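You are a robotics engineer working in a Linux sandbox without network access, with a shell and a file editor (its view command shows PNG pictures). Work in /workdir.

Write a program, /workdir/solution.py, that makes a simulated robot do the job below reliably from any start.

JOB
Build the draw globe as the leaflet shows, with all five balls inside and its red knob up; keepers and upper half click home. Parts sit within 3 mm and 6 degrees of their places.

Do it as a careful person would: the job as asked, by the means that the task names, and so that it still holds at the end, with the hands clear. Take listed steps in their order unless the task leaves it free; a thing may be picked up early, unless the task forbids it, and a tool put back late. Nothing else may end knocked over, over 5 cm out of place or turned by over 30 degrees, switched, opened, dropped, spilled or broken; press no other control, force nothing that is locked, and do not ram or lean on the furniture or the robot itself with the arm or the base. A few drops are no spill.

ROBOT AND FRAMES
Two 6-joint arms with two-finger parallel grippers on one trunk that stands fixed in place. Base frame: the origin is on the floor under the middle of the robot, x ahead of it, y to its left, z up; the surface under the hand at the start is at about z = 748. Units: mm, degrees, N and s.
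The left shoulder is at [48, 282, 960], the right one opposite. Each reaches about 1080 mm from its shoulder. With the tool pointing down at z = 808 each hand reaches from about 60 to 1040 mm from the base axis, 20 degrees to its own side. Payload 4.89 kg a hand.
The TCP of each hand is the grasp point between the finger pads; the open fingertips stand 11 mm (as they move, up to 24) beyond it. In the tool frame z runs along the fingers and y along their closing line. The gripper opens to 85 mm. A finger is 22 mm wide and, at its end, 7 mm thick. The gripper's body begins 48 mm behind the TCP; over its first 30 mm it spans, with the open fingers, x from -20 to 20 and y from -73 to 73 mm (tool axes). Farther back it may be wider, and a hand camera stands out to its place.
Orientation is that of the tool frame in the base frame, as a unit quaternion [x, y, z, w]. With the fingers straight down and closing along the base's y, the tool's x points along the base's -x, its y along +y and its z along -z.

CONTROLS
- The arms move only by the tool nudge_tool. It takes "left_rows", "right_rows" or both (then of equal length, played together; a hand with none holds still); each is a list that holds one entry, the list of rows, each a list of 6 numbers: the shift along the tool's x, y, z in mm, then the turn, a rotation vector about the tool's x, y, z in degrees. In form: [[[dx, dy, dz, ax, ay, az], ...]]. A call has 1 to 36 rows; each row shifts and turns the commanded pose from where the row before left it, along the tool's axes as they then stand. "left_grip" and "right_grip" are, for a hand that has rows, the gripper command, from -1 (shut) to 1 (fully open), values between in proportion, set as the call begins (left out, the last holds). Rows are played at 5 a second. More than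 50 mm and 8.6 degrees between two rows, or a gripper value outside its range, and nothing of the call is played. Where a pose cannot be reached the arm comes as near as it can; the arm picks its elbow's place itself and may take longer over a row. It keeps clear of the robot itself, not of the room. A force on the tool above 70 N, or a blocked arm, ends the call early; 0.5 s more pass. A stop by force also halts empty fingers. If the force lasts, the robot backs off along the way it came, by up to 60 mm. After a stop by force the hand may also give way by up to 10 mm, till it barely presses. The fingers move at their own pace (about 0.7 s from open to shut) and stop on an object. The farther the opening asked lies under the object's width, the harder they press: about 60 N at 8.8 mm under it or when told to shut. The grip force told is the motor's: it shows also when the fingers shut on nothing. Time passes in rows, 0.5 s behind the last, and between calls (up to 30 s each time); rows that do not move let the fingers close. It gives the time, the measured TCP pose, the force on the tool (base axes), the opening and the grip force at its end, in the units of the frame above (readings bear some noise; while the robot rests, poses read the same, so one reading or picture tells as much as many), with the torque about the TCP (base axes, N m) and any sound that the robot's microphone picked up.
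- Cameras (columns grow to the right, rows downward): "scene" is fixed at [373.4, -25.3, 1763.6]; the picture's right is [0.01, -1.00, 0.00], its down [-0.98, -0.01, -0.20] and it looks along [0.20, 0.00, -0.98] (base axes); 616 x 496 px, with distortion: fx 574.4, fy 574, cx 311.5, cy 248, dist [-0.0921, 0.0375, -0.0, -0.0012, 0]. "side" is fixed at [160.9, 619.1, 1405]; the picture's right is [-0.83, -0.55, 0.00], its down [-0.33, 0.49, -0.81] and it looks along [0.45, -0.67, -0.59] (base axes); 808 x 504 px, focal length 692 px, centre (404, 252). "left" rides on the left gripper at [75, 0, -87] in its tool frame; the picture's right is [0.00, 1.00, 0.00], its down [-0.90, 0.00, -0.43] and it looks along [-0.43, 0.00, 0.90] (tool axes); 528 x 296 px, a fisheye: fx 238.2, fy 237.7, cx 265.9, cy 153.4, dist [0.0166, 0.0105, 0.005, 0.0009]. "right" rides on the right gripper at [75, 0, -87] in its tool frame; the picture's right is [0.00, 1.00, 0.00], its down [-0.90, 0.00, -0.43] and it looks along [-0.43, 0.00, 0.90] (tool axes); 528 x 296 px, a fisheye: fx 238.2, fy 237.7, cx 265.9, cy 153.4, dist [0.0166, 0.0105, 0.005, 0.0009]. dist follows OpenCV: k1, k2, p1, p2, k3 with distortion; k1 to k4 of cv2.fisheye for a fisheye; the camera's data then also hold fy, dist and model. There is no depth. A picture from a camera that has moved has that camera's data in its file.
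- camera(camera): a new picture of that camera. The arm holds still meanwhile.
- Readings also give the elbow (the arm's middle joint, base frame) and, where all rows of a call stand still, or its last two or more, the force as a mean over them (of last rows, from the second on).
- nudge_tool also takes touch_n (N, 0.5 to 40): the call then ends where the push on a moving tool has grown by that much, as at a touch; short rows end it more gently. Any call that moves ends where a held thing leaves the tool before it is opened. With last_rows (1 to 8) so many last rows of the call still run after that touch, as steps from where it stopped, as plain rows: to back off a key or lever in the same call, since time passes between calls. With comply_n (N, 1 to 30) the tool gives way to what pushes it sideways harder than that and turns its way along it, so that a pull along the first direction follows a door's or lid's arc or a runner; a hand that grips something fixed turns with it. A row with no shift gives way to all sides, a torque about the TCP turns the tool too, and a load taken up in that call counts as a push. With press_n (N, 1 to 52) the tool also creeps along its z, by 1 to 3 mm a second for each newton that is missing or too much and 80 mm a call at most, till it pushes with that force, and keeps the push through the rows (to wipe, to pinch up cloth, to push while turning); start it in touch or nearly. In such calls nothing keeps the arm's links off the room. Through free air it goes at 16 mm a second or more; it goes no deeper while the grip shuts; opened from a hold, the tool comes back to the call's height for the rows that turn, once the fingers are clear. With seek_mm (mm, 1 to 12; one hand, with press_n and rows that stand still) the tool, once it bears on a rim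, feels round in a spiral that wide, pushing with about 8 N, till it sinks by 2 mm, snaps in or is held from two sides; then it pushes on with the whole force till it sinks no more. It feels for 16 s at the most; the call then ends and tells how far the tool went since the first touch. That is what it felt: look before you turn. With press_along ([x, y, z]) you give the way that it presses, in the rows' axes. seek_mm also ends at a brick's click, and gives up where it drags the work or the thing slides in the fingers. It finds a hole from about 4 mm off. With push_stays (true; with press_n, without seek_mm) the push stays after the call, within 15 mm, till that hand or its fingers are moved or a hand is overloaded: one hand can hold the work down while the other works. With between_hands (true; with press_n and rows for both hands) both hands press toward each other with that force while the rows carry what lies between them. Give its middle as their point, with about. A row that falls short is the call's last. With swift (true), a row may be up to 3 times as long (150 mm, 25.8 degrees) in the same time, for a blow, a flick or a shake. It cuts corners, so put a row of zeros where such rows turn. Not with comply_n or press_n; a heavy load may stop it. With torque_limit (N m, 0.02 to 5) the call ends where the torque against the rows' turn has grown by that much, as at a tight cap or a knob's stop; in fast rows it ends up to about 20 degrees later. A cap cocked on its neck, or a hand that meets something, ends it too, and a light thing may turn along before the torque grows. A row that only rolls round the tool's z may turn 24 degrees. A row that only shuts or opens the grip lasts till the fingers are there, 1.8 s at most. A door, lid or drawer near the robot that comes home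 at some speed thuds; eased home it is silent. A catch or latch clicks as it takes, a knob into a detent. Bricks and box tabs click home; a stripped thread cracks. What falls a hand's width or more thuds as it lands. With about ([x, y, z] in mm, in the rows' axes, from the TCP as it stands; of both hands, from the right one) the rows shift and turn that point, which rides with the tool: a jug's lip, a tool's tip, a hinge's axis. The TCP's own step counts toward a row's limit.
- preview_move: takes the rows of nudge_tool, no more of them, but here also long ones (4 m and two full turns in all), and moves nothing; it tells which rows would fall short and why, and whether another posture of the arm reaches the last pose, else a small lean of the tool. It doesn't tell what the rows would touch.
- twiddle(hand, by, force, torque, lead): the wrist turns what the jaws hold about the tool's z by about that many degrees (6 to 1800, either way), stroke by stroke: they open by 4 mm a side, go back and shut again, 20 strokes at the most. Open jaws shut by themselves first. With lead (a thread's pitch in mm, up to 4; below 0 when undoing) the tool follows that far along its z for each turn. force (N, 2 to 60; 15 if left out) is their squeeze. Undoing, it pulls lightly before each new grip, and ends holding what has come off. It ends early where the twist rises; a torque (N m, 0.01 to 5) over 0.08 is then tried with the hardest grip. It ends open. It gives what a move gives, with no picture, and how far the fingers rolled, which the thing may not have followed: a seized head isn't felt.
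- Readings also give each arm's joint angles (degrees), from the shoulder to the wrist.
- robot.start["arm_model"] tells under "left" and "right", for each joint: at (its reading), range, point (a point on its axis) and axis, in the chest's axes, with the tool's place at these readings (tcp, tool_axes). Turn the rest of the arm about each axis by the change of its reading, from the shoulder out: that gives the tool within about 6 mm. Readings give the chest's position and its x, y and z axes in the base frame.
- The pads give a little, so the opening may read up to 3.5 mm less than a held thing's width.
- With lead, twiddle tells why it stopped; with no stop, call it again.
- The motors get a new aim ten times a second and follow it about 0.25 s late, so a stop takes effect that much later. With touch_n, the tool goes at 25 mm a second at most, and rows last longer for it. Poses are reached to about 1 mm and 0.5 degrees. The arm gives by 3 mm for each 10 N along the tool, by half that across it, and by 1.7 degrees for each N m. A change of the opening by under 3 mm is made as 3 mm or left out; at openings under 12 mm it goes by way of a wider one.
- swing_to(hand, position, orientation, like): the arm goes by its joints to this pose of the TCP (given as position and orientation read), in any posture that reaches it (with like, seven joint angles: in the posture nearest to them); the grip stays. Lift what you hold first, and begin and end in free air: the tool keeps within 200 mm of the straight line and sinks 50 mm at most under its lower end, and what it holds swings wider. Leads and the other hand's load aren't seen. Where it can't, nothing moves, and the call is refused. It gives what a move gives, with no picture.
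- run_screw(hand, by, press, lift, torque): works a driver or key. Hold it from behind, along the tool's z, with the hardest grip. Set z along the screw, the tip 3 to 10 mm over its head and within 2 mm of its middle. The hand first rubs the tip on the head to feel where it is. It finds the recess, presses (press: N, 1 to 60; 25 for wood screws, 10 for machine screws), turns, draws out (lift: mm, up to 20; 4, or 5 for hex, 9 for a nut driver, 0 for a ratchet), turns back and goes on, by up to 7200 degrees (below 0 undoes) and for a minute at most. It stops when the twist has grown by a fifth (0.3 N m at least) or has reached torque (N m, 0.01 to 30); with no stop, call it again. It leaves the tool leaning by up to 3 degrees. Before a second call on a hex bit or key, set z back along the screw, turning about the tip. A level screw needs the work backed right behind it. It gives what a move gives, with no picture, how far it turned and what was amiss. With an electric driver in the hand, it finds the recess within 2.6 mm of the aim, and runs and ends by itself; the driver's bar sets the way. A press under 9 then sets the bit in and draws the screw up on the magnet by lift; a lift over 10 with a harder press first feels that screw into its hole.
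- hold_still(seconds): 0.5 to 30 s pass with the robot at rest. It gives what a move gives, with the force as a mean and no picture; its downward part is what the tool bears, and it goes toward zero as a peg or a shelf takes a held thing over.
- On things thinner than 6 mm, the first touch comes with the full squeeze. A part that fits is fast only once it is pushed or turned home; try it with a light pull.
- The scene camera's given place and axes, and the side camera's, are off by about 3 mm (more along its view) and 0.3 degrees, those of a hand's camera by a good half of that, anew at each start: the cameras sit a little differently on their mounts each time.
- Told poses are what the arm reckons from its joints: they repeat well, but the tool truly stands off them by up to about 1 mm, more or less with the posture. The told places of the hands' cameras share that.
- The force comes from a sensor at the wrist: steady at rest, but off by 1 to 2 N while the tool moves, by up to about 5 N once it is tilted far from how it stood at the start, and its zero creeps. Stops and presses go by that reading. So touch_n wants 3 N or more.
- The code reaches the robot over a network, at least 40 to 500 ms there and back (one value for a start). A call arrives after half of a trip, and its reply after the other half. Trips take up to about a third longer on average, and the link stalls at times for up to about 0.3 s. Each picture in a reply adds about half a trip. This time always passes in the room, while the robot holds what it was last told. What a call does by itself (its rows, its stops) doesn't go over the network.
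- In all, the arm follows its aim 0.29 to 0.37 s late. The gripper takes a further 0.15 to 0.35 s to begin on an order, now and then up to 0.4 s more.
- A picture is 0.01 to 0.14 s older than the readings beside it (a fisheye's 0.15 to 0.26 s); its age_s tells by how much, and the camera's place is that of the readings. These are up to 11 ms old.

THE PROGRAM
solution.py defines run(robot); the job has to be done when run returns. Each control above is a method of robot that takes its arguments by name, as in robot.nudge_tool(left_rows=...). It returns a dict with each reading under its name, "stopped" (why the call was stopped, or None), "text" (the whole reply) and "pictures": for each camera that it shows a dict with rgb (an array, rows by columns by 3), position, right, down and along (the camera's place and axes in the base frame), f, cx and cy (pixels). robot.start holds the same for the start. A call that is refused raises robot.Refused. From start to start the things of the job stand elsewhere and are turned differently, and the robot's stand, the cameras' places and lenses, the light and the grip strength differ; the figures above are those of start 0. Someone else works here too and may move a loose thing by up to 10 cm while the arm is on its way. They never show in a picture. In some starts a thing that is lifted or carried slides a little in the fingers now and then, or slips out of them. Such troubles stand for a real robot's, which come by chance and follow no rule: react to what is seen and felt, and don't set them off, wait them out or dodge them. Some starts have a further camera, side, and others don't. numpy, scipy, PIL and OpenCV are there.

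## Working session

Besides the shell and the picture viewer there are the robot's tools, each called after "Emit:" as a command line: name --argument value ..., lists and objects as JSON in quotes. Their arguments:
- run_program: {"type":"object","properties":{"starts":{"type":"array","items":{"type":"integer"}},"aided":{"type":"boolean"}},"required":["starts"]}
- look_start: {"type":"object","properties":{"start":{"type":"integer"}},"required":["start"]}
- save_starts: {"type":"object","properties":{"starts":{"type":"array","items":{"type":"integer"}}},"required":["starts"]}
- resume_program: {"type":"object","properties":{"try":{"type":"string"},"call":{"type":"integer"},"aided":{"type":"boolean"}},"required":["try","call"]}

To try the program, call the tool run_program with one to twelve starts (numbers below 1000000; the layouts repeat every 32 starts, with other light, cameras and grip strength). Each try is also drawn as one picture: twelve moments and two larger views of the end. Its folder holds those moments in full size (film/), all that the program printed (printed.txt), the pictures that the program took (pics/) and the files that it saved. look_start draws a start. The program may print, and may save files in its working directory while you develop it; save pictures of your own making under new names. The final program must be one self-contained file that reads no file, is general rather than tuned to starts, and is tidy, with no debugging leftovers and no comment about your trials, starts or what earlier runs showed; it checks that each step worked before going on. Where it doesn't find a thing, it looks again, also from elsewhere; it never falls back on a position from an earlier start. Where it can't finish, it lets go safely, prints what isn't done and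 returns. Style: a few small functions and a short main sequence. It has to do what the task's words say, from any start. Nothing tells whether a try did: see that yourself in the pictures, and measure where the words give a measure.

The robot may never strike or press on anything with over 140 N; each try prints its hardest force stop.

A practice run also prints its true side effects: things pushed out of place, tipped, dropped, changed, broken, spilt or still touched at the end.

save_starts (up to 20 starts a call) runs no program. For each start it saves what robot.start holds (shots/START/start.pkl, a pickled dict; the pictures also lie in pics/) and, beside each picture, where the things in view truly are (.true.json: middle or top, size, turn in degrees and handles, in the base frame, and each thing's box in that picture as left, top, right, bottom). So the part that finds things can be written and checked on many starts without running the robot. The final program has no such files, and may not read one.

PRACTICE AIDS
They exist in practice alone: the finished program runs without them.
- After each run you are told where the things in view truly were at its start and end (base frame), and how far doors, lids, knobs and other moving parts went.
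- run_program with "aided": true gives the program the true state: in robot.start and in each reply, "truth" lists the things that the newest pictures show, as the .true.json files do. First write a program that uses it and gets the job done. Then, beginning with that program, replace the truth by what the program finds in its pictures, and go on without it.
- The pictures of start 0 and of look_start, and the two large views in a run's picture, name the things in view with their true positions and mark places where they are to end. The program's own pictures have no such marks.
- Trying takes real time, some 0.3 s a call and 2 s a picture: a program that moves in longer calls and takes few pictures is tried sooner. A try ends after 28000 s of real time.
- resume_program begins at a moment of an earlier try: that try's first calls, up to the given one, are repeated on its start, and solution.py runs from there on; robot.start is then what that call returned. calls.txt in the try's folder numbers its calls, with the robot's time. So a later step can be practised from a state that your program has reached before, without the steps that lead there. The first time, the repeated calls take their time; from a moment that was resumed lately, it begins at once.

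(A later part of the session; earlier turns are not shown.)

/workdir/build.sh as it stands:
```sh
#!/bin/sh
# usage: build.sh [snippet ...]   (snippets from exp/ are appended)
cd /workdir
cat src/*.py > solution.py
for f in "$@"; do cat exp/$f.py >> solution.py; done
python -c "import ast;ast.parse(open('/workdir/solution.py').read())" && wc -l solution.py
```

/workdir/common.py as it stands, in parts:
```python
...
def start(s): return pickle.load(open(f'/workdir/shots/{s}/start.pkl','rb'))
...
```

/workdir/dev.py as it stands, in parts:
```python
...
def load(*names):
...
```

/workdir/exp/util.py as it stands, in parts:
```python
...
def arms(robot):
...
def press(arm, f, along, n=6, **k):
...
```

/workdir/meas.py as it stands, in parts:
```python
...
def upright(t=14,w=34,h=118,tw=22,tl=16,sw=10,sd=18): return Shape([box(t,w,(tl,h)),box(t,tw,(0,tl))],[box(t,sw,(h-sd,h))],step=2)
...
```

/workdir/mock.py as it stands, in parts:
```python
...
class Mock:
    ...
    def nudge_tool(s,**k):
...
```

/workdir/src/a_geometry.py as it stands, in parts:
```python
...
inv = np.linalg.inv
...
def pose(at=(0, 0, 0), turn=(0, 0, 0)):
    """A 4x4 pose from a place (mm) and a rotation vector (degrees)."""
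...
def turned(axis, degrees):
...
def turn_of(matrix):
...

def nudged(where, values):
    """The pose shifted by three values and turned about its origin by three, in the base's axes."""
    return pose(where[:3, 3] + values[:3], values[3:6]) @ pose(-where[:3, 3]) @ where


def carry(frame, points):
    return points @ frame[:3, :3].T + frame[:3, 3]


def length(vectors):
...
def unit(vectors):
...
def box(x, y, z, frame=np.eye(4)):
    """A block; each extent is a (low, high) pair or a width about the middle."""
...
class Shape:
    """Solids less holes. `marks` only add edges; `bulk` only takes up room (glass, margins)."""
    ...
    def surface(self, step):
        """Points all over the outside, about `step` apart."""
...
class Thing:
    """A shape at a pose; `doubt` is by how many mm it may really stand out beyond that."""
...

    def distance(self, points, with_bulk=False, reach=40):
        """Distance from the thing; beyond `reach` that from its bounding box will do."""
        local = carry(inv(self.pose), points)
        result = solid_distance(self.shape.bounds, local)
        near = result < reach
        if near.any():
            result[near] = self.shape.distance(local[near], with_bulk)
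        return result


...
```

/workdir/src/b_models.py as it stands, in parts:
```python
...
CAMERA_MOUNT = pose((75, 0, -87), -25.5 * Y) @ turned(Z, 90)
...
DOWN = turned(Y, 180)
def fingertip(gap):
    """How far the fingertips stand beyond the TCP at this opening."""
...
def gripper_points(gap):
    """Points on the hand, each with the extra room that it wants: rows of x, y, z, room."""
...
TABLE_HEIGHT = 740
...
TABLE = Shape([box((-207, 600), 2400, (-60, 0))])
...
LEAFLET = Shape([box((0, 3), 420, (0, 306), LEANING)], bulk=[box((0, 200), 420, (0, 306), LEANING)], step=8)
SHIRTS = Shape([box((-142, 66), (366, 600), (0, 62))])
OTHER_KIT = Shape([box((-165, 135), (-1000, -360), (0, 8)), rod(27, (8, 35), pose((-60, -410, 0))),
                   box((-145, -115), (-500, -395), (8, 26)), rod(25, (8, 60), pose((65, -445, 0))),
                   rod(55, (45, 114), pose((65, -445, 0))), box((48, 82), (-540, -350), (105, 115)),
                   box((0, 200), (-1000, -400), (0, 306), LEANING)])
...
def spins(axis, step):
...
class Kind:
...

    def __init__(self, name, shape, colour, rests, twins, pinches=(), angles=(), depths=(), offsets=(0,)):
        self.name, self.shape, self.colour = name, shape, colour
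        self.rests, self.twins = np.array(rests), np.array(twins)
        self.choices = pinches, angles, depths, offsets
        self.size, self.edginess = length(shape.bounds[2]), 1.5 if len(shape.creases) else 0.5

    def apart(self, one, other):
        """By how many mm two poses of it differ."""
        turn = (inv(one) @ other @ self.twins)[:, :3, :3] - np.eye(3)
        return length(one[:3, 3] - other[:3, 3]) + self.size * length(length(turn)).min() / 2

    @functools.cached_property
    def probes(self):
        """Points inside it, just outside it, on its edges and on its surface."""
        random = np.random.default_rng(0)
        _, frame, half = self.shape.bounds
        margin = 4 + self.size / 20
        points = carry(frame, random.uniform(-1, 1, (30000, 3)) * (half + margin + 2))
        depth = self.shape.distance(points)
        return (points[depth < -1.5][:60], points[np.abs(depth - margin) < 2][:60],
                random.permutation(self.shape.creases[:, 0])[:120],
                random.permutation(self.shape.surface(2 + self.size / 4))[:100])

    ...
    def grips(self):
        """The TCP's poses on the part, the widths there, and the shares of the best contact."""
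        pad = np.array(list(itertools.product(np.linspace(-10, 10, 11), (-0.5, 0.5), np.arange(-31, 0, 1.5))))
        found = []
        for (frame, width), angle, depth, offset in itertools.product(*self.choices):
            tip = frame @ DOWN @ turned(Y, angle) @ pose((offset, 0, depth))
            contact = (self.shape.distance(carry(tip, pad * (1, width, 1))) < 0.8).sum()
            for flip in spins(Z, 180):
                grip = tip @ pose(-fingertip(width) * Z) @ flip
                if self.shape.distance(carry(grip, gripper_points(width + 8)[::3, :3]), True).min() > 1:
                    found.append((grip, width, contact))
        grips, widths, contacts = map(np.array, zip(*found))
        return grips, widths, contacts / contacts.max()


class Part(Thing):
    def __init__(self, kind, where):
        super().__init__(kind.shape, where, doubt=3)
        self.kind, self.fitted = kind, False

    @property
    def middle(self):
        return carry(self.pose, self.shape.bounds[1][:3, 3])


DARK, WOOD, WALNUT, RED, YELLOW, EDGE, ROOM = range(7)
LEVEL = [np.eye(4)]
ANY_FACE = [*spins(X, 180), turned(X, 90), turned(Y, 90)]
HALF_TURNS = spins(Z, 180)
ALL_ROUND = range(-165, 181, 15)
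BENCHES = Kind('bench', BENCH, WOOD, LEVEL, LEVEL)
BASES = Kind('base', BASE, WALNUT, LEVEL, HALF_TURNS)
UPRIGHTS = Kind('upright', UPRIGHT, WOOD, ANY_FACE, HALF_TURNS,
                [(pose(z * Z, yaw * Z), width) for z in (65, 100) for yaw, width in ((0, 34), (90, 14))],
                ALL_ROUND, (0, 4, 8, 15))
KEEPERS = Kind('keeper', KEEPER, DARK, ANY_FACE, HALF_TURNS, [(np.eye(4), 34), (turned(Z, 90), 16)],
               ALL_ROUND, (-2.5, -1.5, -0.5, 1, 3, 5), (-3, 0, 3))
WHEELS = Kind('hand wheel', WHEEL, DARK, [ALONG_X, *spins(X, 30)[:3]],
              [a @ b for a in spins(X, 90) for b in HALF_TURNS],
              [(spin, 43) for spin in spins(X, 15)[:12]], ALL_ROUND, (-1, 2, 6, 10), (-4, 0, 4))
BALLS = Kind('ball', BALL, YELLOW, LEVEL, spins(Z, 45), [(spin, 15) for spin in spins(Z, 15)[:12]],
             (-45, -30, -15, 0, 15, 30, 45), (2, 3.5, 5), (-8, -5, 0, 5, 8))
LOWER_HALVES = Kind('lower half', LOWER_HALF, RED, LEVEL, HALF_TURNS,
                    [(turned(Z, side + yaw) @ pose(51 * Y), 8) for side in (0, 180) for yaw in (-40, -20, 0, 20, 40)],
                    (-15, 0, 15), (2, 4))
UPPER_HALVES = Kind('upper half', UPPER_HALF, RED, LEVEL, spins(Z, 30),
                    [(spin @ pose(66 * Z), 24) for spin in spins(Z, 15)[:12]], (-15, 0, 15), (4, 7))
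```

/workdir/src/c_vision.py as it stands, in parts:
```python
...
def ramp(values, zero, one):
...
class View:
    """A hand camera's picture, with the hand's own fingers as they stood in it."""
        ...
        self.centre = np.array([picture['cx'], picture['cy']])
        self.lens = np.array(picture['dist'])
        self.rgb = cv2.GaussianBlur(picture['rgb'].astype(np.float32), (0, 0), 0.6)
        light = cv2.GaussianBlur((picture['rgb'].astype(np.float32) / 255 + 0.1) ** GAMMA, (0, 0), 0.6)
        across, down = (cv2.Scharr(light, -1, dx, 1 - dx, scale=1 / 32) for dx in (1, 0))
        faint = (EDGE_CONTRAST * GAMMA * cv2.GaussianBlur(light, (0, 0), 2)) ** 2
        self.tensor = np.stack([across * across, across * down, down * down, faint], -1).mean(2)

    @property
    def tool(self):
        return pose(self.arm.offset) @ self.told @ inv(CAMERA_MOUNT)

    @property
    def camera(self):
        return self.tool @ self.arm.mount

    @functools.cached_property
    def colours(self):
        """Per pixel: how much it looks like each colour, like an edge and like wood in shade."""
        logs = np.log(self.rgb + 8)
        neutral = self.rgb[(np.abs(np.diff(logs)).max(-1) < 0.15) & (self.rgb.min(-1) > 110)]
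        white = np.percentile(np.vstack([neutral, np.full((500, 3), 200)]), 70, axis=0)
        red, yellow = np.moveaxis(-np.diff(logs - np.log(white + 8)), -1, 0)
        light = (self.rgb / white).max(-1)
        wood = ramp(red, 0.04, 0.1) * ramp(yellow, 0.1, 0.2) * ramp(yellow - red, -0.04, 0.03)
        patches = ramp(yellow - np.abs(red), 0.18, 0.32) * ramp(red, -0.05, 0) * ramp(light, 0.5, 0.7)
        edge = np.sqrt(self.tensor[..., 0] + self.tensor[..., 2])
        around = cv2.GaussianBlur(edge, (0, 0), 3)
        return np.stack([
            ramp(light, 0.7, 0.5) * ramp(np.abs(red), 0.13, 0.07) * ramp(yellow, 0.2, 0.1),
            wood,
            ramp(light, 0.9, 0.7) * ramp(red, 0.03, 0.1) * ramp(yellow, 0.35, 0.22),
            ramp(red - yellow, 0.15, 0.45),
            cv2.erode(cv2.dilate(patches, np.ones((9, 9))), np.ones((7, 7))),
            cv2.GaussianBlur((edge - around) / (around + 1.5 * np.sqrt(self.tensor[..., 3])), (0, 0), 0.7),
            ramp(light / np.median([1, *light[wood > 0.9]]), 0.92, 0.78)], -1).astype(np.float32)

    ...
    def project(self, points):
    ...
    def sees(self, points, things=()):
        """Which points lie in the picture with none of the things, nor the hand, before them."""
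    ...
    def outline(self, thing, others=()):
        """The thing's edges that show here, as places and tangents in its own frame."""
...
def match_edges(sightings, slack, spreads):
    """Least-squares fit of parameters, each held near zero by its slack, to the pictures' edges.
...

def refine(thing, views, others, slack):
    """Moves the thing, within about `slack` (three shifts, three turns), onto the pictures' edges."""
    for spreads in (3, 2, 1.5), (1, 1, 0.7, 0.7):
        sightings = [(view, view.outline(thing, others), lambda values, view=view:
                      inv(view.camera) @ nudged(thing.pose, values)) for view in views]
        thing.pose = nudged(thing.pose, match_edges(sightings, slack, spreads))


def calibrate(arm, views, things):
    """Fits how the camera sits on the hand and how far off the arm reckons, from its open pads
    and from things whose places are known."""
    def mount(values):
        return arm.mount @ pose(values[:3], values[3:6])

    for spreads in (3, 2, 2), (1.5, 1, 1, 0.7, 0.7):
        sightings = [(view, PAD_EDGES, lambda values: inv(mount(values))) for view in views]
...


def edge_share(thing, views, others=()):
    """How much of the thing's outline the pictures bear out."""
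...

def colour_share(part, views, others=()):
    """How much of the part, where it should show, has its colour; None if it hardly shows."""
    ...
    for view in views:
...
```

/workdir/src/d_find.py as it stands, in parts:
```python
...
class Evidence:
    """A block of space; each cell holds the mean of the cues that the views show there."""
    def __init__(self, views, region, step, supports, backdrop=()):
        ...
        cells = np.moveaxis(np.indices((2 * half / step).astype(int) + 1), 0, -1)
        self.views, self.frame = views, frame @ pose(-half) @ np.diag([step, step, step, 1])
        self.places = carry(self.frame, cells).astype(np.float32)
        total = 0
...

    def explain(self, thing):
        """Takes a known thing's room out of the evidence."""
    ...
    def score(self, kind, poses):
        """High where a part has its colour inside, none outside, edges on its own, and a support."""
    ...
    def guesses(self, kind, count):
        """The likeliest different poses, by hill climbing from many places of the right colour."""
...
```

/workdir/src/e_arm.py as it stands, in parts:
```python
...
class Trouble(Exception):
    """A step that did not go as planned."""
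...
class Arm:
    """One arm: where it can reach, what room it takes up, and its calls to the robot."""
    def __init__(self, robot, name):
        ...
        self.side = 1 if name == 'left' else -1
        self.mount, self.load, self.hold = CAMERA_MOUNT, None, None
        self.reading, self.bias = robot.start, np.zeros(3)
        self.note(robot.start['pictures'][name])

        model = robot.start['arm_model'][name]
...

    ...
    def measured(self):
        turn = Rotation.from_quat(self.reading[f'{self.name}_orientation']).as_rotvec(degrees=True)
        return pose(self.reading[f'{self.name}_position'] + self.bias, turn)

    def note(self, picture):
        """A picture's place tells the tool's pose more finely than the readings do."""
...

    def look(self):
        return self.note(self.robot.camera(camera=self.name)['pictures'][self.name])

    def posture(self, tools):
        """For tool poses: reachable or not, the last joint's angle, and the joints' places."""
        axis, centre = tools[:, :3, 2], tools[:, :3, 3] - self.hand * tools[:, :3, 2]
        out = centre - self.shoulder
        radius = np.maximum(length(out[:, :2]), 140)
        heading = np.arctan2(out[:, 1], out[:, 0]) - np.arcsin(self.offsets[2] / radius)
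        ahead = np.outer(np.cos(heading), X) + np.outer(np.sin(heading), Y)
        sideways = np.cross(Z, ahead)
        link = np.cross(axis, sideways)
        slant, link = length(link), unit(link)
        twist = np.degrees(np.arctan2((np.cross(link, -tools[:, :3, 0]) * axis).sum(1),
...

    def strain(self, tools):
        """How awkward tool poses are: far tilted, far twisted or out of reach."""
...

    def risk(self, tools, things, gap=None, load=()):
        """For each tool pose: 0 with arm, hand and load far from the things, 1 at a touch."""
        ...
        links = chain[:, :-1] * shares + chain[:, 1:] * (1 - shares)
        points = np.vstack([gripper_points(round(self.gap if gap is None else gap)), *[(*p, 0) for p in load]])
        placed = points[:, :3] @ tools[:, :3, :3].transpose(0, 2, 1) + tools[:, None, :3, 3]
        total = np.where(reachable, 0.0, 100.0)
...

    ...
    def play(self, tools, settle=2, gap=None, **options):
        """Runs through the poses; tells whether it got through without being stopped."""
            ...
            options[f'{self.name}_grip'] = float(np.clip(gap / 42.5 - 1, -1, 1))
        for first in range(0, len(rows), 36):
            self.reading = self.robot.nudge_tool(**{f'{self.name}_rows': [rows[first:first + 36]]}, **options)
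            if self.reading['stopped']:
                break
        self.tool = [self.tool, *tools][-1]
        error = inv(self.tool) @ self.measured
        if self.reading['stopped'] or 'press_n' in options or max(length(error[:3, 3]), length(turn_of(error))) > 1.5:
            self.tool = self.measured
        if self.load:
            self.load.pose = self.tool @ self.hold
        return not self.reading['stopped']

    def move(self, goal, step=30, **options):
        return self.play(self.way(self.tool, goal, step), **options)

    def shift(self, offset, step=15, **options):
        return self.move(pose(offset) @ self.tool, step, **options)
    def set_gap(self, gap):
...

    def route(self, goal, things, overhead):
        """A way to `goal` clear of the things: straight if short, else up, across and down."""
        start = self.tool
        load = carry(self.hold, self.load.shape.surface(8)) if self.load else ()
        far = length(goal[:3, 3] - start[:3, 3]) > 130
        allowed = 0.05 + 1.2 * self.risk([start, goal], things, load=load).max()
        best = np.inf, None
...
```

```bash
cd /workdir && python - <<'E'
a=open('src/a_geometry.py').read()
i,j=a.index('def nudged('),a.index('def carry(')
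a=a[:i]+'''def nudge(pivot, values):
    """The motion that shifts by three values and turns by three more, in the pivot's axes."""
    return pivot @ pose(values[:3], values[3:]) @ inv(pivot)


'''+a[j:]
a=a.replace('''    def distance(self, points, with_bulk=False, reach=40):''','''    @property
    def middle(self):
        return carry(self.pose, self.shape.bounds[1][:3, 3])

    def distance(self, points, with_bulk=False, reach=40):''')
a=a.replace('''    @functools.cached_property
    def hulls(self):''','''    @functools.cached_property
    def points(self):
        return self.surface(1.5 + length(self.bounds[2]) / 12)

    @functools.cached_property
    def hulls(self):''')
open('src/a_geometry.py','w').write(a)

b=open('src/b_models.py').read()
b=b.replace('''    def __init__(self, name, shape, colour, rests, twins, pinches=(), angles=(), depths=(), offsets=(0,)):
        self.name, self.shape, self.colour = name, shape, colour
''','''    def __init__(self, name, shape, colour, rests, twins, slack, pinches=(), angles=(), depths=(), offsets=(0,)):
        self.name, self.shape, self.colour, self.slack = name, shape, colour, slack
''')
b=b.replace("random.permutation(self.shape.surface(2 + self.size / 4))[:100])","random.permutation(self.shape.points)[:100])")
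i,j=b.index('class Part(Thing)'),b.index('DARK, WOOD, WALNUT')
b=b[:i]+'''class Part(Thing):
    def __init__(self, kind, where):
        super().__init__(kind.shape, where, doubt=3)
        self.kind, self.fitted = kind, False

    def settle(self, supports):
        """Lays it level, and onto its support, if it nearly lies so."""
        up, middle = self.pose[2, :3], self.middle
        level = unit(np.where(np.abs(up) < 0.05, 0, up))
        self.pose = self.pose @ pose(turn=np.degrees(np.cross(level, up)))
        self.pose = pose(middle - self.middle) @ self.pose
        gap = distance(supports, carry(self.pose, self.shape.points), True).min()
        if abs(gap) < 3:
            self.pose = pose(-gap * Z) @ self.pose


'''+b[j:]
b=b.replace("ALL_ROUND = range","""FIXED = 1e-3
SLIDING, ROLLING = (4, 4, FIXED, FIXED, FIXED, 3), (3, 3, 1.5, FIXED, FIXED, FIXED)
ROCKING, TUMBLING = (3, 3, 1.5, 2, 2, 4), (3, 3, 1.5, 5, 5, 5)
ALL_ROUND = range""")
b=b.replace("WOOD, LEVEL, LEVEL)","WOOD, LEVEL, LEVEL, SLIDING)").replace("WALNUT, LEVEL, HALF_TURNS)","WALNUT, LEVEL, HALF_TURNS, SLIDING)")
b=b.replace("WOOD, ANY_FACE, HALF_TURNS,","WOOD, ANY_FACE, HALF_TURNS, TUMBLING,").replace("DARK, ANY_FACE, HALF_TURNS, [","DARK, ANY_FACE, HALF_TURNS, TUMBLING,\n               [")
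b=b.replace("for b in HALF_TURNS],\n","for b in HALF_TURNS], TUMBLING,\n").replace("LEVEL, spins(Z, 45), [","LEVEL, spins(Z, 45), ROLLING, [").replace("RED, LEVEL, HALF_TURNS,","RED, LEVEL, HALF_TURNS, ROCKING,").replace("RED, LEVEL, spins(Z, 30),","RED, LEVEL, spins(Z, 30), ROCKING,")
b=b.replace("self.size, self.edginess = length(shape.bounds[2]), 1.5 if len(shape.creases) else 0.5","self.size = length(shape.bounds[2])")
b=b.replace('''        """By how many mm two poses of it differ."""
        turn = (inv(one) @ other @ self.twins)[:, :3, :3] - np.eye(3)
        return length(one[:3, 3] - other[:3, 3]) + self.size * length(length(turn)).min() / 2
''','''        """By how many mm and how many degrees two poses of it differ."""
        shift = length(carry(one, self.shape.bounds[1][:3, 3]) - carry(other, self.shape.bounds[1][:3, 3]))
        trace = np.trace((inv(one) @ other @ self.twins)[:, :3, :3], axis1=1, axis2=2).max()
        return np.array([shift, np.degrees(np.arccos(min(1, (trace - 1) / 2)))])
''')
b=b.replace("RED, LEVEL, spins(Z, 30), ROCKING","RED, LEVEL, spins(Z, 5), ROCKING").replace("LEVEL, spins(Z, 45), ROLLING","LEVEL, spins(Z, 30), ROLLING")
b=b.replace("[(spin @ pose(66 * Z), 24) for spin in spins(Z, 15)[:12]]","[(spin @ pose(66 * Z), 24) for spin in spins(Z, 20)[:9]]")
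open('src/b_models.py','w').write(b)

c=open('src/c_vision.py').read()
i,j=c.index('def refine('),c.index('def calibrate(')
c=c[:i]+'''def refine(group, views, others, slack, pivot=None):
    """Moves the things together onto the pictures' edges, within about `slack`: three shifts and
    three turns in the pivot's axes."""
    pivot = pose(group[0].middle) if pivot is None else pivot
    for spreads in (3, 2, 1.5), (1, 1, 0.7, 0.7):
        sightings = [(view, view.outline(thing, [*group, *others]), lambda values, view=view, thing=thing:
                      inv(view.camera) @ nudge(pivot, values) @ thing.pose) for view in views for thing in group]
        motion = nudge(pivot, match_edges(sightings, slack, spreads))
        for thing in group:
            thing.pose = motion @ thing.pose


'''+c[j:]
c=c.replace("ramp(np.abs(red), 0.13, 0.07) * ramp(yellow, 0.2, 0.1),","ramp(np.abs(red), 0.13, 0.07) * ramp(np.abs(yellow), 0.2, 0.1),")
i=c.index('def colour_share(')
c=c[:i]+'''def colour_at(points, colour, views, things):
    """The colour's cue at the points, once for each view that shows them."""
    return [view.colours[round(row), round(column), colour] for view in views
            for column, row in view.project(points[view.sees(points, things)])]


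def likeness(part, views, others):
    """About 1 where the views show the part at its pose, near 0 where not; NaN if it is hidden."""
    inside = carry(part.pose, part.kind.probes[0])
    colours = colour_at(inside, part.kind.colour, views, [other for other in others if other is not part])
    if len(colours) < len(inside) / 4:
        return np.nan
    if part.kind is BALLS:
        return np.mean(colours) + edge_share(part, views, others) / 2
    return min(1, 2 * np.mean(colours)) * edge_share(part, views, others) / 0.55
'''
open('src/c_vision.py','w').write(c)

d=open('src/d_find.py').read()
d=d.replace("self.views, self.frame = views, frame @","self.views, self.supports = views, supports\n        self.frame = frame @")
i=d.index("        found = []\n")
d=d[:i]+'''        found, flip = [], nudge(pose(middle), [0, 0, 0, *180 * (Y if len(kind.rests) > 1 else Z)])
        for where in poses:
            near = [apart for other in found if (apart := kind.apart(where, other))[0] < kind.size]
            if len(found) < count and len(near) < 3 and all((apart > (5, 20)).any() for apart in near):
                found += [where, where @ flip] if not near and kind.apart(where, where @ flip)[1] > 20 else [where]
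        return found

    def find(self, kind, known, count=9):
        """The best fit of a part of this kind, and its likeness."""
        fits = []
        for where in self.guesses(kind, count):
            part, merit = Part(kind, where), self.score(kind, where[None])[0]
            views = nearest_views(self.views, part.middle)
            part.settle(self.supports)
            refine([part], views, known, kind.slack)
            part.settle(self.supports)
            like = np.nan_to_num(likeness(part, views, known))
            fits.append((like + min(merit, self.score(kind, part.pose[None])[0] + 0.15), part, like))
        return max(fits, key=lambda fit: fit[0])[1:]


def nearest_views(views, point):
    views = [view for view in views if view.sees(point[None])[0]]
    return sorted(views, key=lambda view: length(view.camera[:3, 3] - point))[:5]
'''
open('src/d_find.py','w').write(d)

e=open('src/e_arm.py').read()
e=e.replace('''        self.mount, self.load, self.hold = CAMERA_MOUNT, None, None
        self.reading, self.bias = robot.start, np.zeros(3)
        self.note(robot.start['pictures'][name])
''','''        self.mount, self.offset, self.bias = CAMERA_MOUNT, np.zeros(3), np.zeros(3)
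        self.reading, self.load, self.hold, self.clicked = robot.start, None, None, False
        self.tool = self.measured
''')
e=e.replace("_position'] + self.bias, turn)","_position'] + self.offset + self.bias, turn)")
i,j=e.index("    def note("),e.index("    def posture(")
e=e[:i]+'''    def look(self):
        """Takes a picture; its place also tells the tool's pose more finely than the readings do."""
        view = View(self.robot.camera(camera=self.name)['pictures'][self.name], self)
        self.bias = self.bias + 0.5 * (view.tool[:3, 3] - self.measured[:3, 3])
        self.follow(view.tool)
        return view

    def follow(self, tool):
        self.tool = tool
        if self.load:
            self.load.pose = tool @ self.hold

'''+e[j:]
e=e.replace("def risk(self, tools, things, gap=None, load=()):","def risk(self, tools, things, gap=None):")
e=e.replace('''        points = np.vstack([gripper_points(round(self.gap if gap is None else gap)), *[(*p, 0) for p in load]])
''','''        points = gripper_points(round(self.gap if gap is None else gap))
        if self.load and gap is None:
            points = np.vstack([points, np.pad(carry(self.hold, self.load.shape.points), ((0, 0), (0, 1)))])
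''')
i,j=e.index("        for first in range(0, len(rows), 36):"),e.index("    def move(")
e=e[:i]+'''        for first in range(0, len(rows), 36):
            self.reading = self.robot.nudge_tool(**{f'{self.name}_rows': [rows[first:first + 36]]}, **options)
            self.clicked |= 'snap' in str(self.reading.get('heard'))
            if self.reading['stopped']:
                break
        goal = [self.tool, *tools][-1]
        error = inv(goal) @ self.measured
        astray = max(length(error[:3, 3]), length(turn_of(error))) > 1.5
        self.follow(self.measured if astray or self.reading['stopped'] or 'press_n' in options else goal)
        if self.load and self.gap < 4:
            part, self.load = self.load, None
            part.pose = pose((*part.middle[:2], TABLE_HEIGHT + 10))
            raise Trouble('it slipped out of the fingers')
        return not self.reading['stopped']

'''+e[j:]
e=e.replace('''    def route(self, goal''','''    def press(self, force, direction, **options):
        self.play([], settle=6, press_n=force, press_along=(direction @ self.tool[:3, :3]).tolist(), **options)

    def route(self, goal''')
e=e.replace("        load = carry(self.hold, self.load.shape.surface(8)) if self.load else ()\n","").replace(", load=load)",")")
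open('src/e_arm.py','w').write(e)
E
cat > src/f_plan.py <<'E'


# ------------------------------------------------------------------ choosing a grasp

Grasp = collections.namedtuple('Grasp', 'cost arm part grip width seat')
PLAY = 10
STANDOFF = 32
GOOD, HOPELESS = 8, 22


def way_in(tool):
    """Upward, as nearly as the space between the pads allows."""
    return unit(Z - tool[:3, 1] * tool[2, 1])


def awkwardness(arm, tools):
    """The arm's strain at the tool poses, which it must also be able to reach from well above."""
    flat = tools.reshape(-1, 4, 4)
    above = flat + (flat[:, 2, 3].clip(TABLE_HEIGHT + 230) + 30 - flat[:, 2, 3])[:, None, None] * pose(Z, ) * (
        np.arange(16).reshape(4, 4) == 11)
    return np.maximum(arm.strain(flat), arm.strain(above)).reshape(tools.shape[:-2])


def best_seat(arm, places, width, entry, things, limit=HOPELESS):
    """Of the tool poses at which a held part could be let go: the least cost, and which it is."""
    strains, best = awkwardness(arm, places), (np.inf, 0)
    for tried, index in enumerate(np.argsort(strains)):
        if strains[index] >= min(limit, best[0] - 0.3 * tried):
            break
        way = [pose(offset) @ places[index] for offset in
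               (0 * Z, STANDOFF / 2 * entry, STANDOFF * entry, STANDOFF * entry + 40 * Z, 30 * way_in(places[index]))]
        risk = max(arm.risk(way[:4], things, width).max(), arm.risk(way[::4], things, width + PLAY).max())
        best = min(best, (strains[index] + 10 * risk, index))
    return best


def best_grasp(arm, part, seats, entry, things):
    """The safest grip that takes the part from where it lies to one of the seats."""
    grips, widths, contacts = part.kind.grips
    seats = np.array([seat @ twin for seat in seats for twin in part.kind.twins[::len(part.kind.twins) // 13 + 1]])
    picks, places = part.pose @ grips, seats @ grips[:, None]
    at_part = awkwardness(arm, picks) + 4 * (1 - contacts)
    at_seat = awkwardness(arm, places).min(1)
    corners = np.array([(x, y, 0) for x in (-11, 0, 11) for y in (-1, 1)]) * (
        (widths[:, None, None] / 2 + 6) * Y + X) + fingertip(widths)[:, None, None] * Z
    room = distance(things, corners @ picks[:, :3, :3].transpose(0, 2, 1) + picks[:, None, :3, 3], True).min(1)
    least = at_part + at_seat + np.where(room > 0.3, 10 * np.exp(-room.clip(0)), np.inf)
    best = Grasp(HOPELESS, arm, part, None, None, None)
    for tried, i in enumerate(np.argsort(least)):
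        if least[i] >= best.cost - 0.02 * tried * (best.grip is not None):
            break
        descent = [pose(way_in(picks[i]) * rise) @ picks[i] for rise in (0, 10, 25, 50)]
        cost = at_part[i] + 10 * max(arm.risk(descent, things, widths[i] + PLAY).max(),
                                     arm.risk([picks[i], pose(25 * Z) @ picks[i]], things, widths[i]).max())
        more, j = best_seat(arm, places[i], widths[i], entry, things, best.cost - cost)
        if cost + more < best.cost:
            best = Grasp(cost + more, arm, part, grips[i], widths[i], seats[j])
    return best
E
python - <<'E'
f=open('/workdir/src/f_plan.py').read()
i,j=f.index("    above = flat +"),f.index("    return np.maximum(arm.strain(flat)")
f=f[:i]+'''    above = flat.copy()
    above[:, 2, 3] = (flat[:, 2, 3] + 60).clip(TABLE_HEIGHT + 240)
'''+f[j:]
open('/workdir/src/f_plan.py','w').write(f)
b=open('/workdir/src/b_models.py').read()
b=b.replace("contact = (self.shape.distance(carry(tip, pad * (1, width, 1))) < 0.8).sum()","contact = (self.shape.distance(carry(tip, pad * (1, width, 1))) < 0.8) @ (1 - (pad[:, 0] / 13) ** 2)")
open('/workdir/src/b_models.py','w').write(b)
E
cat > src/g_cell.py <<'E'


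# ------------------------------------------------------------------ keeping track of the scene

KIT = {UPPER_HALVES: 1, LOWER_HALVES: 1, UPRIGHTS: 2, KEEPERS: 2, WHEELS: 1, BALLS: 5}
SURVEY = [(-30, 280, 90), (-30, 90, 90), (60, 60, 15), (60, 250, 15),
          (-90, 250, -15), (-90, 60, -15), (-30, 200, -90), (-30, 40, -90)]
SURE, LIKELY = 0.8, 0.55


def hand_down(at, yaw=0, tilt=0):
    return pose(at, yaw * Z) @ DOWN @ turned(Y, tilt)


def gaze(point, reach, yaw, tilt):
    """The tool pose that puts the point in the middle of its camera's picture."""
    return hand_down(point, yaw, tilt) @ pose(turn=turn_of(CAMERA_MOUNT)) @ pose(-reach * Z) @ inv(CAMERA_MOUNT)


class Cell:
    """The two arms, and what is known to stand before them."""

    def __init__(self, robot):
        self.arms = Arm(robot, 'left'), Arm(robot, 'right')
        self.table = Thing(TABLE, pose((450, 0, TABLE_HEIGHT)))
        self.bench = self.base = None
        self.around, self.parts = [], []

    def loose(self, kind):
        return [part for part in self.parts if part.kind is kind and not part.fitted]

    def fitted(self, kind):
        return [part for part in self.parts if part.kind is kind and part.fitted]

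    @property
    def globe(self):
        """The base and the parts that are built onto it."""
        return [part for part in self.parts if part.fitted and part.kind is not BALLS]

    @property
    def supports(self):
        return [thing for thing in (self.table, self.bench, *self.globe) if thing]

    @property
    def overhead(self):
        """The layer in which a loose part might stand unseen."""
        height = 100 if len(self.fitted(UPRIGHTS)) == 2 else 140
        return Thing(Shape([box(4000, 4000, (0, height))]), pose(TABLE_HEIGHT * Z), 3)

    def things(self, *but):
        loose = [part for part in self.parts if not part.fitted]
        return [thing for thing in self.supports + self.around + loose if thing not in but]

    def evidence(self, views, region, step, *but):
        backdrop = [thing for thing in self.things(self.table, *but) if thing.shape is not SHIRTS]
        return Evidence(views, region, step, [thing for thing in self.supports if thing not in but], backdrop)

    def go(self, arm, goal):
        if not arm.play(arm.route(goal, self.things(arm.load), self.overhead)):
            arm.play([])
            raise Trouble(f'the {arm.name} arm was stopped on its way')

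    def park(self, arm):
        goal = hand_down((480, 560 * arm.side, 1120))
        if length(arm.tool[:3, 3] - goal[:3, 3]) > 20:
            self.go(arm, goal)

    def make_way(self, arm):
        self.park(self.arms[self.arms[0] is arm])

    def look_at(self, arm, point, yaws, reach=240, at=None):
        """Pictures of a point from about these directions, taken with the hand overhead."""
        self.make_way(arm)
        spin, tilt, back = np.array(list(itertools.product(range(-90, 91, 15), (0, -15, 15), (0, 30, 60, 100)))).T
        things, views = self.things(arm.load), []
        for yaw in yaws:
            tools = np.array([gaze(point, *choice) for choice in zip(reach + back, yaw + spin, tilt)])
            rays = point + np.linspace(0.12, 0.9, 25)[:, None, None] * (tools @ CAMERA_MOUNT)[:, :3, 3] \
                - np.linspace(0.12, 0.9, 25)[:, None, None] * point
            hidden = (distance(self.things(arm.load, at), rays) < 6).any(0)
            cost = (spin / 45) ** 2 + np.abs(tilt) / 30 + back / 60 + 2 * hidden + arm.strain(tools)
            self.go(arm, tools[np.argmin(cost + 30 * arm.risk(tools, things + [self.overhead]))])
            views.append(arm.look())
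        return views


def find_bench(cell):
    """Looks down from high up until the trays are found, and sets out what stands by them."""
    views = []
    for ahead in 560, 700, 450:
        for arm in cell.arms:
            arm.shift((1100 - arm.tool[2, 3]) * Z, 40, gap=85)
            arm.move(hand_down((ahead, 260 * arm.side, 1100)), 40)
            views.append(arm.look())
        region = box((300, 1050), 1300, (TABLE_HEIGHT - 8, TABLE_HEIGHT + 32))
        bench, like = cell.evidence(views, region, 4).find(BENCHES, [], 4)
        if like > LIKELY:
            cell.bench, cell.table.pose, bench.doubt = bench, bench.pose, 1
            leaflets = [Thing(LEAFLET, bench.pose @ pose(y * Y), 4) for y in range(-81, 82, 3)]
            cell.around = [Thing(SHIRTS, bench.pose, 4), Thing(OTHER_KIT, bench.pose, 3),
                           max(leaflets, key=lambda leaflet: edge_share(leaflet, views))]
            return views
    raise Trouble('the bench with the kit was not found')


def survey(cell):
    """Pictures of the whole bench, from slightly other places each time."""
    views, spin = [], np.random.uniform(-12, 12)
    for arm in cell.arms:
        side = arm.side * np.sign(cell.bench.pose[1, 1])
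        for x, y, yaw in SURVEY:
            views += cell.look_at(arm, carry(cell.bench.pose, np.array([x, y * side, 0])), [yaw * arm.side + spin], 300)
    return views


def plate_side(base, views, things):
    """Above 0 if the brass name plate is on the base's -y face, below 0 if on the other."""
    lead = 0
    for side in -1, 1:
        facing = [view for view in views if side * unit(carry(inv(base.pose), view.camera[:3, 3]) - 55 * side * Y)[1] > 0.25]
        plate, blank = (colour_at(carry(base.pose, np.array([(x, 55.3 * side, z) for x in xs for z in (9, 12, 15)])),
                                  WOOD, facing, things) for xs in (range(-40, 41, 4), (-85, -75, -65, 65, 75, 85)))
        if len(plate) > 40 and len(blank) > 8:
            lead -= side * (np.mean(plate) - np.mean(blank) - 0.3)
    return lead


def find_base(cell, views):
    """Finds the base and which way it faces, and tunes both cameras on it and on the trays."""
    for _ in range(3):
        base, like = cell.evidence(views, box((-210, 170), 600, (-8, 32), cell.bench.pose), 4).find(BASES, [], 3)
        lead = plate_side(base, views, [base, *cell.things()])
        if like > LIKELY and abs(lead) > 0.15:
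            break
        views += survey(cell)
    else:
        raise Trouble('the base, or its name plate, was not found')
    base.pose, base.fitted, base.doubt = base.pose @ turned(Z, 180 * (lead < 0)), True, 1
    cell.base, cell.parts = base, [base]
    refine([cell.bench], views, [base], SLIDING)
    for arm in cell.arms:
        calibrate(arm, [view for view in views if view.arm is arm], [cell.bench, base])
    refine([base], views, [], SLIDING)


def take_stock(cell, views):
    """Finds all the loose parts afresh."""
    cell.parts = [part for part in cell.parts if part.fitted]
    evidence = cell.evidence(views, box((-216, 220), (-420, 420), (-7.5, 135), cell.bench.pose), 3)
    for kind, count in KIT.items():
        for _ in range(count - len(cell.fitted(kind))):
            part, like = evidence.find(kind, cell.things())
            if like > LIKELY / 2:
                cell.parts.append(part)
                evidence.explain(part)


def relocate(cell, part, views):
    """Fits a loose part to new views, searching round its place if need be; gives its likeness."""
    others = cell.things(part)
    refine([part], views, others, part.kind.slack)
    part.settle(cell.supports)
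    like = np.nan_to_num(likeness(part, views, others))
    for reach, step in (part.kind.size + 130, 3), (part.kind.size + 15, 1 + part.kind.size / 40):
        if like > SURE:
            break
        region = box(2 * reach, 2 * reach, (-7.5, min(150, part.middle[2] - TABLE_HEIGHT + reach)),
                     pose((*part.middle[:2], TABLE_HEIGHT)))
        found, found_like = cell.evidence(views, region, step, part).find(part.kind, others)
        if found_like > max(like, LIKELY / 2):
            part.pose, like = found.pose, found_like
    return like


def inspect(cell, arm, part):
    """Looks closely at a loose part and checks on its neighbours, any of which may have been moved."""
    for _ in range(3):
        point = part.middle
        views = cell.look_at(arm, point, (100 * arm.side, 0, -100 * arm.side), at=part)
        for other in [other for other in cell.parts if not other.fitted and other is not part]:
            if length(other.middle - point) < 170 and likeness(other, views, cell.things()) < LIKELY:
                if relocate(cell, other, views) < LIKELY:
                    cell.parts.remove(other)
        if relocate(cell, part, views) < LIKELY and length(part.middle - point) < 25:
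            break
        if length(part.middle - point) < 25:
            return views
    cell.parts.remove(part)
    raise Trouble('it is not where it was')
E
cat > src/h_steps.py <<'E'


# ------------------------------------------------------------------ handling a part

IN_HAND = (1, 0.2, 1, 0.4, 2, 0.4)


def seats_for(cell, kind):
    """The free places for a part of this kind, and the direction from which it comes onto them."""
    base = cell.base.pose
    uprights = [upright.pose for upright in cell.fitted(UPRIGHTS)]
    if kind is UPRIGHTS:
        seats = [base @ pose((x, 0, 6.2)) for x in (-73, 73)]
    elif kind is KEEPERS:
        seats = [upright @ pose(124 * Z) for upright in uprights]
    elif kind is LOWER_HALVES:
        one, other = (carry(upright, 104 * Z) for upright in uprights)
        seats = [pose((one + other) / 2, Z * np.degrees(np.arctan2(*(other - one)[1::-1])))]
    else:
        lower = cell.fitted(LOWER_HALVES)[0].pose
        if kind is WHEELS:
            outward = np.sign(lower[:3, 0] @ base[:3, 0])
            return [lower @ pose(90.5 * outward * X)], outward * lower[:3, 0]
        return [pose(carry(lower, -18 * Z)) if kind is BALLS else lower], Z
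    return [seat for seat in seats if all(kind.apart(seat, part.pose)[0] > 30 for part in cell.fitted(kind))], Z


def resting_places(cell, part):
    """Poses in which the part could be laid down on its broad side, flat and clear of the rest."""
    rest = part.kind.rests[-1]
    drop = carry(rest, part.shape.points)[:, 2].min()
    spots = carry(cell.bench.pose, np.array(list(itertools.product(range(-150, 91, 20), range(-330, 331, 20), (0, 8)))))
    things, places = cell.things(part), []
    for spot in sorted(spots, key=lambda spot: length(spot - part.middle)):
        seats = [pose(spot - drop * Z) @ spin @ rest for spin in spins(Z, 45)]
        for seat in seats:
            points = carry(seat, part.shape.points)
            feet = points[points[:, 2] < spot[2] + 0.5]
            if (distance(things, feet - Z).max() < 0 < distance(things, points + Z, True).min()
                    and distance(things, points + 22 * Z, True).min() > 20):
                places.append(seat)
        if len(places) >= 24:
            break
    return places


def choose_grasp(cell, parts, seats, entry):
    """The first good grasp on one of the parts, nearer arm first, or else the best there is."""
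    grasps = []
    for arm, part in sorted(itertools.product(cell.arms, parts), key=lambda pair: -pair[0].side * pair[1].middle[1]):
        grasps.append(best_grasp(arm, part, seats, entry, cell.things(part)))
        if grasps[-1].cost < GOOD:
            break
    return min(grasps, key=lambda grasp: grasp.cost)


def clear_of(arm, part, tool, gap):
    """The tool pose drawn back from the part till the fingers are well clear of it."""
    ways = [pose(rise * way_in(tool)) @ tool for rise in range(35, 150, 10)]
    return ways[np.argmax(np.r_[arm.risk(ways[:-1], [part], gap) < 0.03, True])]


def pick_up(cell, grasp, views):
    _, arm, part, grip, width, _ = grasp
    cell.make_way(arm)
    arm.set_gap(width + PLAY)
    cell.go(arm, clear_of(arm, part, part.pose @ grip, width + PLAY))
    view, others = arm.look(), cell.things(part)
    refine([part], views + [view], others, part.kind.slack)
    part.settle(cell.supports)
    if likeness(part, [view], others) < LIKELY / 2:
        raise Trouble('it was moved')
    arm.move(clear_of(arm, part, part.pose @ grip, width + PLAY), settle=0)
    arm.move(part.pose @ grip, 8, touch_n=6)
    if length((inv(arm.tool) @ part.pose @ grip)[:3, 3]) > 3:
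        raise Trouble('the fingers met something')
    arm.set_gap(0)
    if not -4 < arm.gap - width < 2.5:
        raise Trouble('the fingers did not close on it as planned')
    error = inv(arm.look().tool) @ part.pose @ grip
    arm.load, arm.hold = part, pose(error[:3, 3] * (1, 0, 1), turn_of(error) * Y) @ inv(grip)
    arm.shift(30 * Z)


def check_hold(arm, view, things):
    """Sees how the part sits in the fingers, as it may have slid."""
    part = arm.load
    refine([part], [view], things, IN_HAND, view.tool @ pose(15 * Z))
    arm.hold = inv(view.tool) @ part.pose
    if likeness(part, [view], things) < LIKELY / 2:
        raise Trouble('it slid in the fingers')


def lower_onto(arm, seat, entry):
    """Moves the held part in till it touches; tells how far short of its seat it stands."""
    arm.move(pose(STANDOFF * entry) @ seat @ inv(arm.hold), settle=0)
    arm.move(pose(-entry) @ seat @ inv(arm.hold), 4, touch_n=5)
    return (arm.load.pose - seat)[:3, 3] @ entry


def let_go(arm):
    part, arm.load, gap = arm.load, None, arm.gap + PLAY
    arm.set_gap(gap)
    arm.move(clear_of(arm, part, arm.tool, gap), 10, touch_n=10)


def lay_down(cell, arm, seat):
    cell.go(arm, pose(STANDOFF * Z) @ seat @ inv(arm.hold))
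    lower_onto(arm, pose(-3 * Z) @ seat, Z)
    let_go(arm)


def insert(cell, arm, seat, entry):
    """Carries the held part to its seat, lines it up by sight and moves it in."""
    part, on_base = arm.load, inv(cell.base.pose) @ seat
    cell.go(arm, pose(STANDOFF * entry) @ seat @ inv(arm.hold))
    for sideways in 0, 0, 1.2, -1.2:
        view = arm.look()
        check_hold(arm, view, cell.things(part))
        refine(cell.globe, [view], cell.things(), (1.5, 1.5, 1, 0.2, 0.2, 0.5), pose(seat[:3, 3]))
        if likeness(cell.base, [view], cell.things()) < LIKELY:
            raise Trouble('the base is not where it was')
        seat = cell.base.pose @ on_base
        aim = pose(sideways * unit(np.cross(entry, arm.tool[:3, 1]))) @ seat
        if lower_onto(arm, aim, entry) < 3.5:
            return seat
        arm.move(pose(STANDOFF * entry) @ aim @ inv(arm.hold), 8)
    raise Trouble('it does not go in')


def press_home(arm, forces):
    for force in forces:
        if not arm.clicked:
            arm.press(force, -Z)


def tap_home(cell, arm, part):
    """Presses a keeper down with the shut fingertips."""
    arm.set_gap(0)
    tools = np.array([hand_down(carry(part.pose, 6 * Z) + fingertip(0) * Z) @ spin for spin in spins(Z, 30)])
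    tool = tools[np.argmin(arm.strain(tools) + 10 * arm.risk(tools, cell.things(part)))]
    cell.go(arm, pose(15 * Z) @ tool)
    arm.move(pose(-3 * Z) @ tool, 4, touch_n=5)
    press_home(arm, (30, 42, 52))
    arm.shift(25 * Z)


def check_globe(cell, arm, point):
    """Looks at the globe as it stands and fits its parts anew."""
    views = cell.look_at(arm, point, (60 * arm.side, -60 * arm.side), at=cell.globe[-1])
    refine(cell.globe, views, cell.things(), SLIDING)
    for part in cell.globe[1:]:
        refine([part], views, cell.things(), (1.5, 1.5, 1, 1.5, 1.5, 1.5))
    return views


def fit_one(cell, kind):
    """Fetches one part of this kind and fits it; or lays it down so that this can be done."""
    if not cell.loose(kind):
        take_stock(cell, survey(cell))
    if not cell.loose(kind):
        raise Trouble('it was not found')
    seats, entry = seats_for(cell, kind)
    _, arm, part, *_ = choose_grasp(cell, cell.loose(kind), seats, entry)
    views = inspect(cell, arm, part)
    grasp = choose_grasp(cell, [part], seats, entry)
    if grasp.cost >= HOPELESS:
        grasp = choose_grasp(cell, [part], resting_places(cell, part), Z)
        if grasp.cost >= HOPELESS:
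            raise Trouble('there is no room to grasp it')
        pick_up(cell, grasp, views)
        return lay_down(cell, grasp.arm, grasp.seat)

    arm = grasp.arm
    pick_up(cell, grasp, views)
    arm.clicked = False
    on_base = inv(cell.base.pose) @ grasp.seat
    insert(cell, arm, grasp.seat, entry)
    press_home(arm, {UPRIGHTS: [10], KEEPERS: [15, 25], UPPER_HALVES: [25, 40, 52]}.get(kind, []))
    let_go(arm)
    part.fitted, part.pose = True, cell.base.pose @ on_base
    if kind is KEEPERS and not arm.clicked:
        tap_home(cell, arm, part)
    if kind is not BALLS:
        views = check_globe(cell, arm, part.middle)
        if (likeness(part, views, cell.things()) < LIKELY
                or (kind.apart(part.pose, cell.base.pose @ on_base) > (3, 6)).any()):
            part.fitted = False
            raise Trouble('it does not sit right')


def recover(cell):
    """Lays down what a hand still holds, and brings the hands up clear."""
    for arm in cell.arms:
        if arm.load:
            arm.shift(STANDOFF * Z, touch_n=15)
            seats = np.array([seat @ twin for seat in resting_places(cell, arm.load) for twin in HALF_TURNS])
            _, index = best_seat(arm, seats @ inv(arm.hold), arm.gap, Z, cell.things(arm.load))
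            lay_down(cell, arm, seats[index])
        elif arm.tool[2, 3] < TABLE_HEIGHT + 200:
            arm.set_gap(min(85, arm.gap + PLAY * (arm.reading[f'{arm.name}_gripper_force'] > 10)))
            arm.shift(50 * way_in(arm.tool), touch_n=15)


def build(cell):
    views = find_bench(cell) + survey(cell)
    find_base(cell, views)
    take_stock(cell, views)
    for kind in UPRIGHTS, LOWER_HALVES, KEEPERS, WHEELS, BALLS, UPPER_HALVES:
        tries = 0
        while len(cell.fitted(kind)) < KIT[kind]:
            tries += 1
            if tries > KIT[kind] + 6:
                raise Trouble(f'a {kind.name} could not be fitted')
            try:
                fit_one(cell, kind)
            except Trouble as trouble:
                print(f'{kind.name}: {trouble}')
                recover(cell)


def run(robot):
    cell = Cell(robot)
    try:
        build(cell)
        print('The draw globe is built.')
    except Trouble as trouble:
        missing = [kind.name for kind, count in KIT.items() if len(cell.fitted(kind)) < count]
        print(f'Stopped, as {trouble}. Not fitted: {", ".join(missing)}.')
    for arm in cell.arms:
        cell.park(arm)
E
./build.sh
```

```text
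1322 solution.py
```

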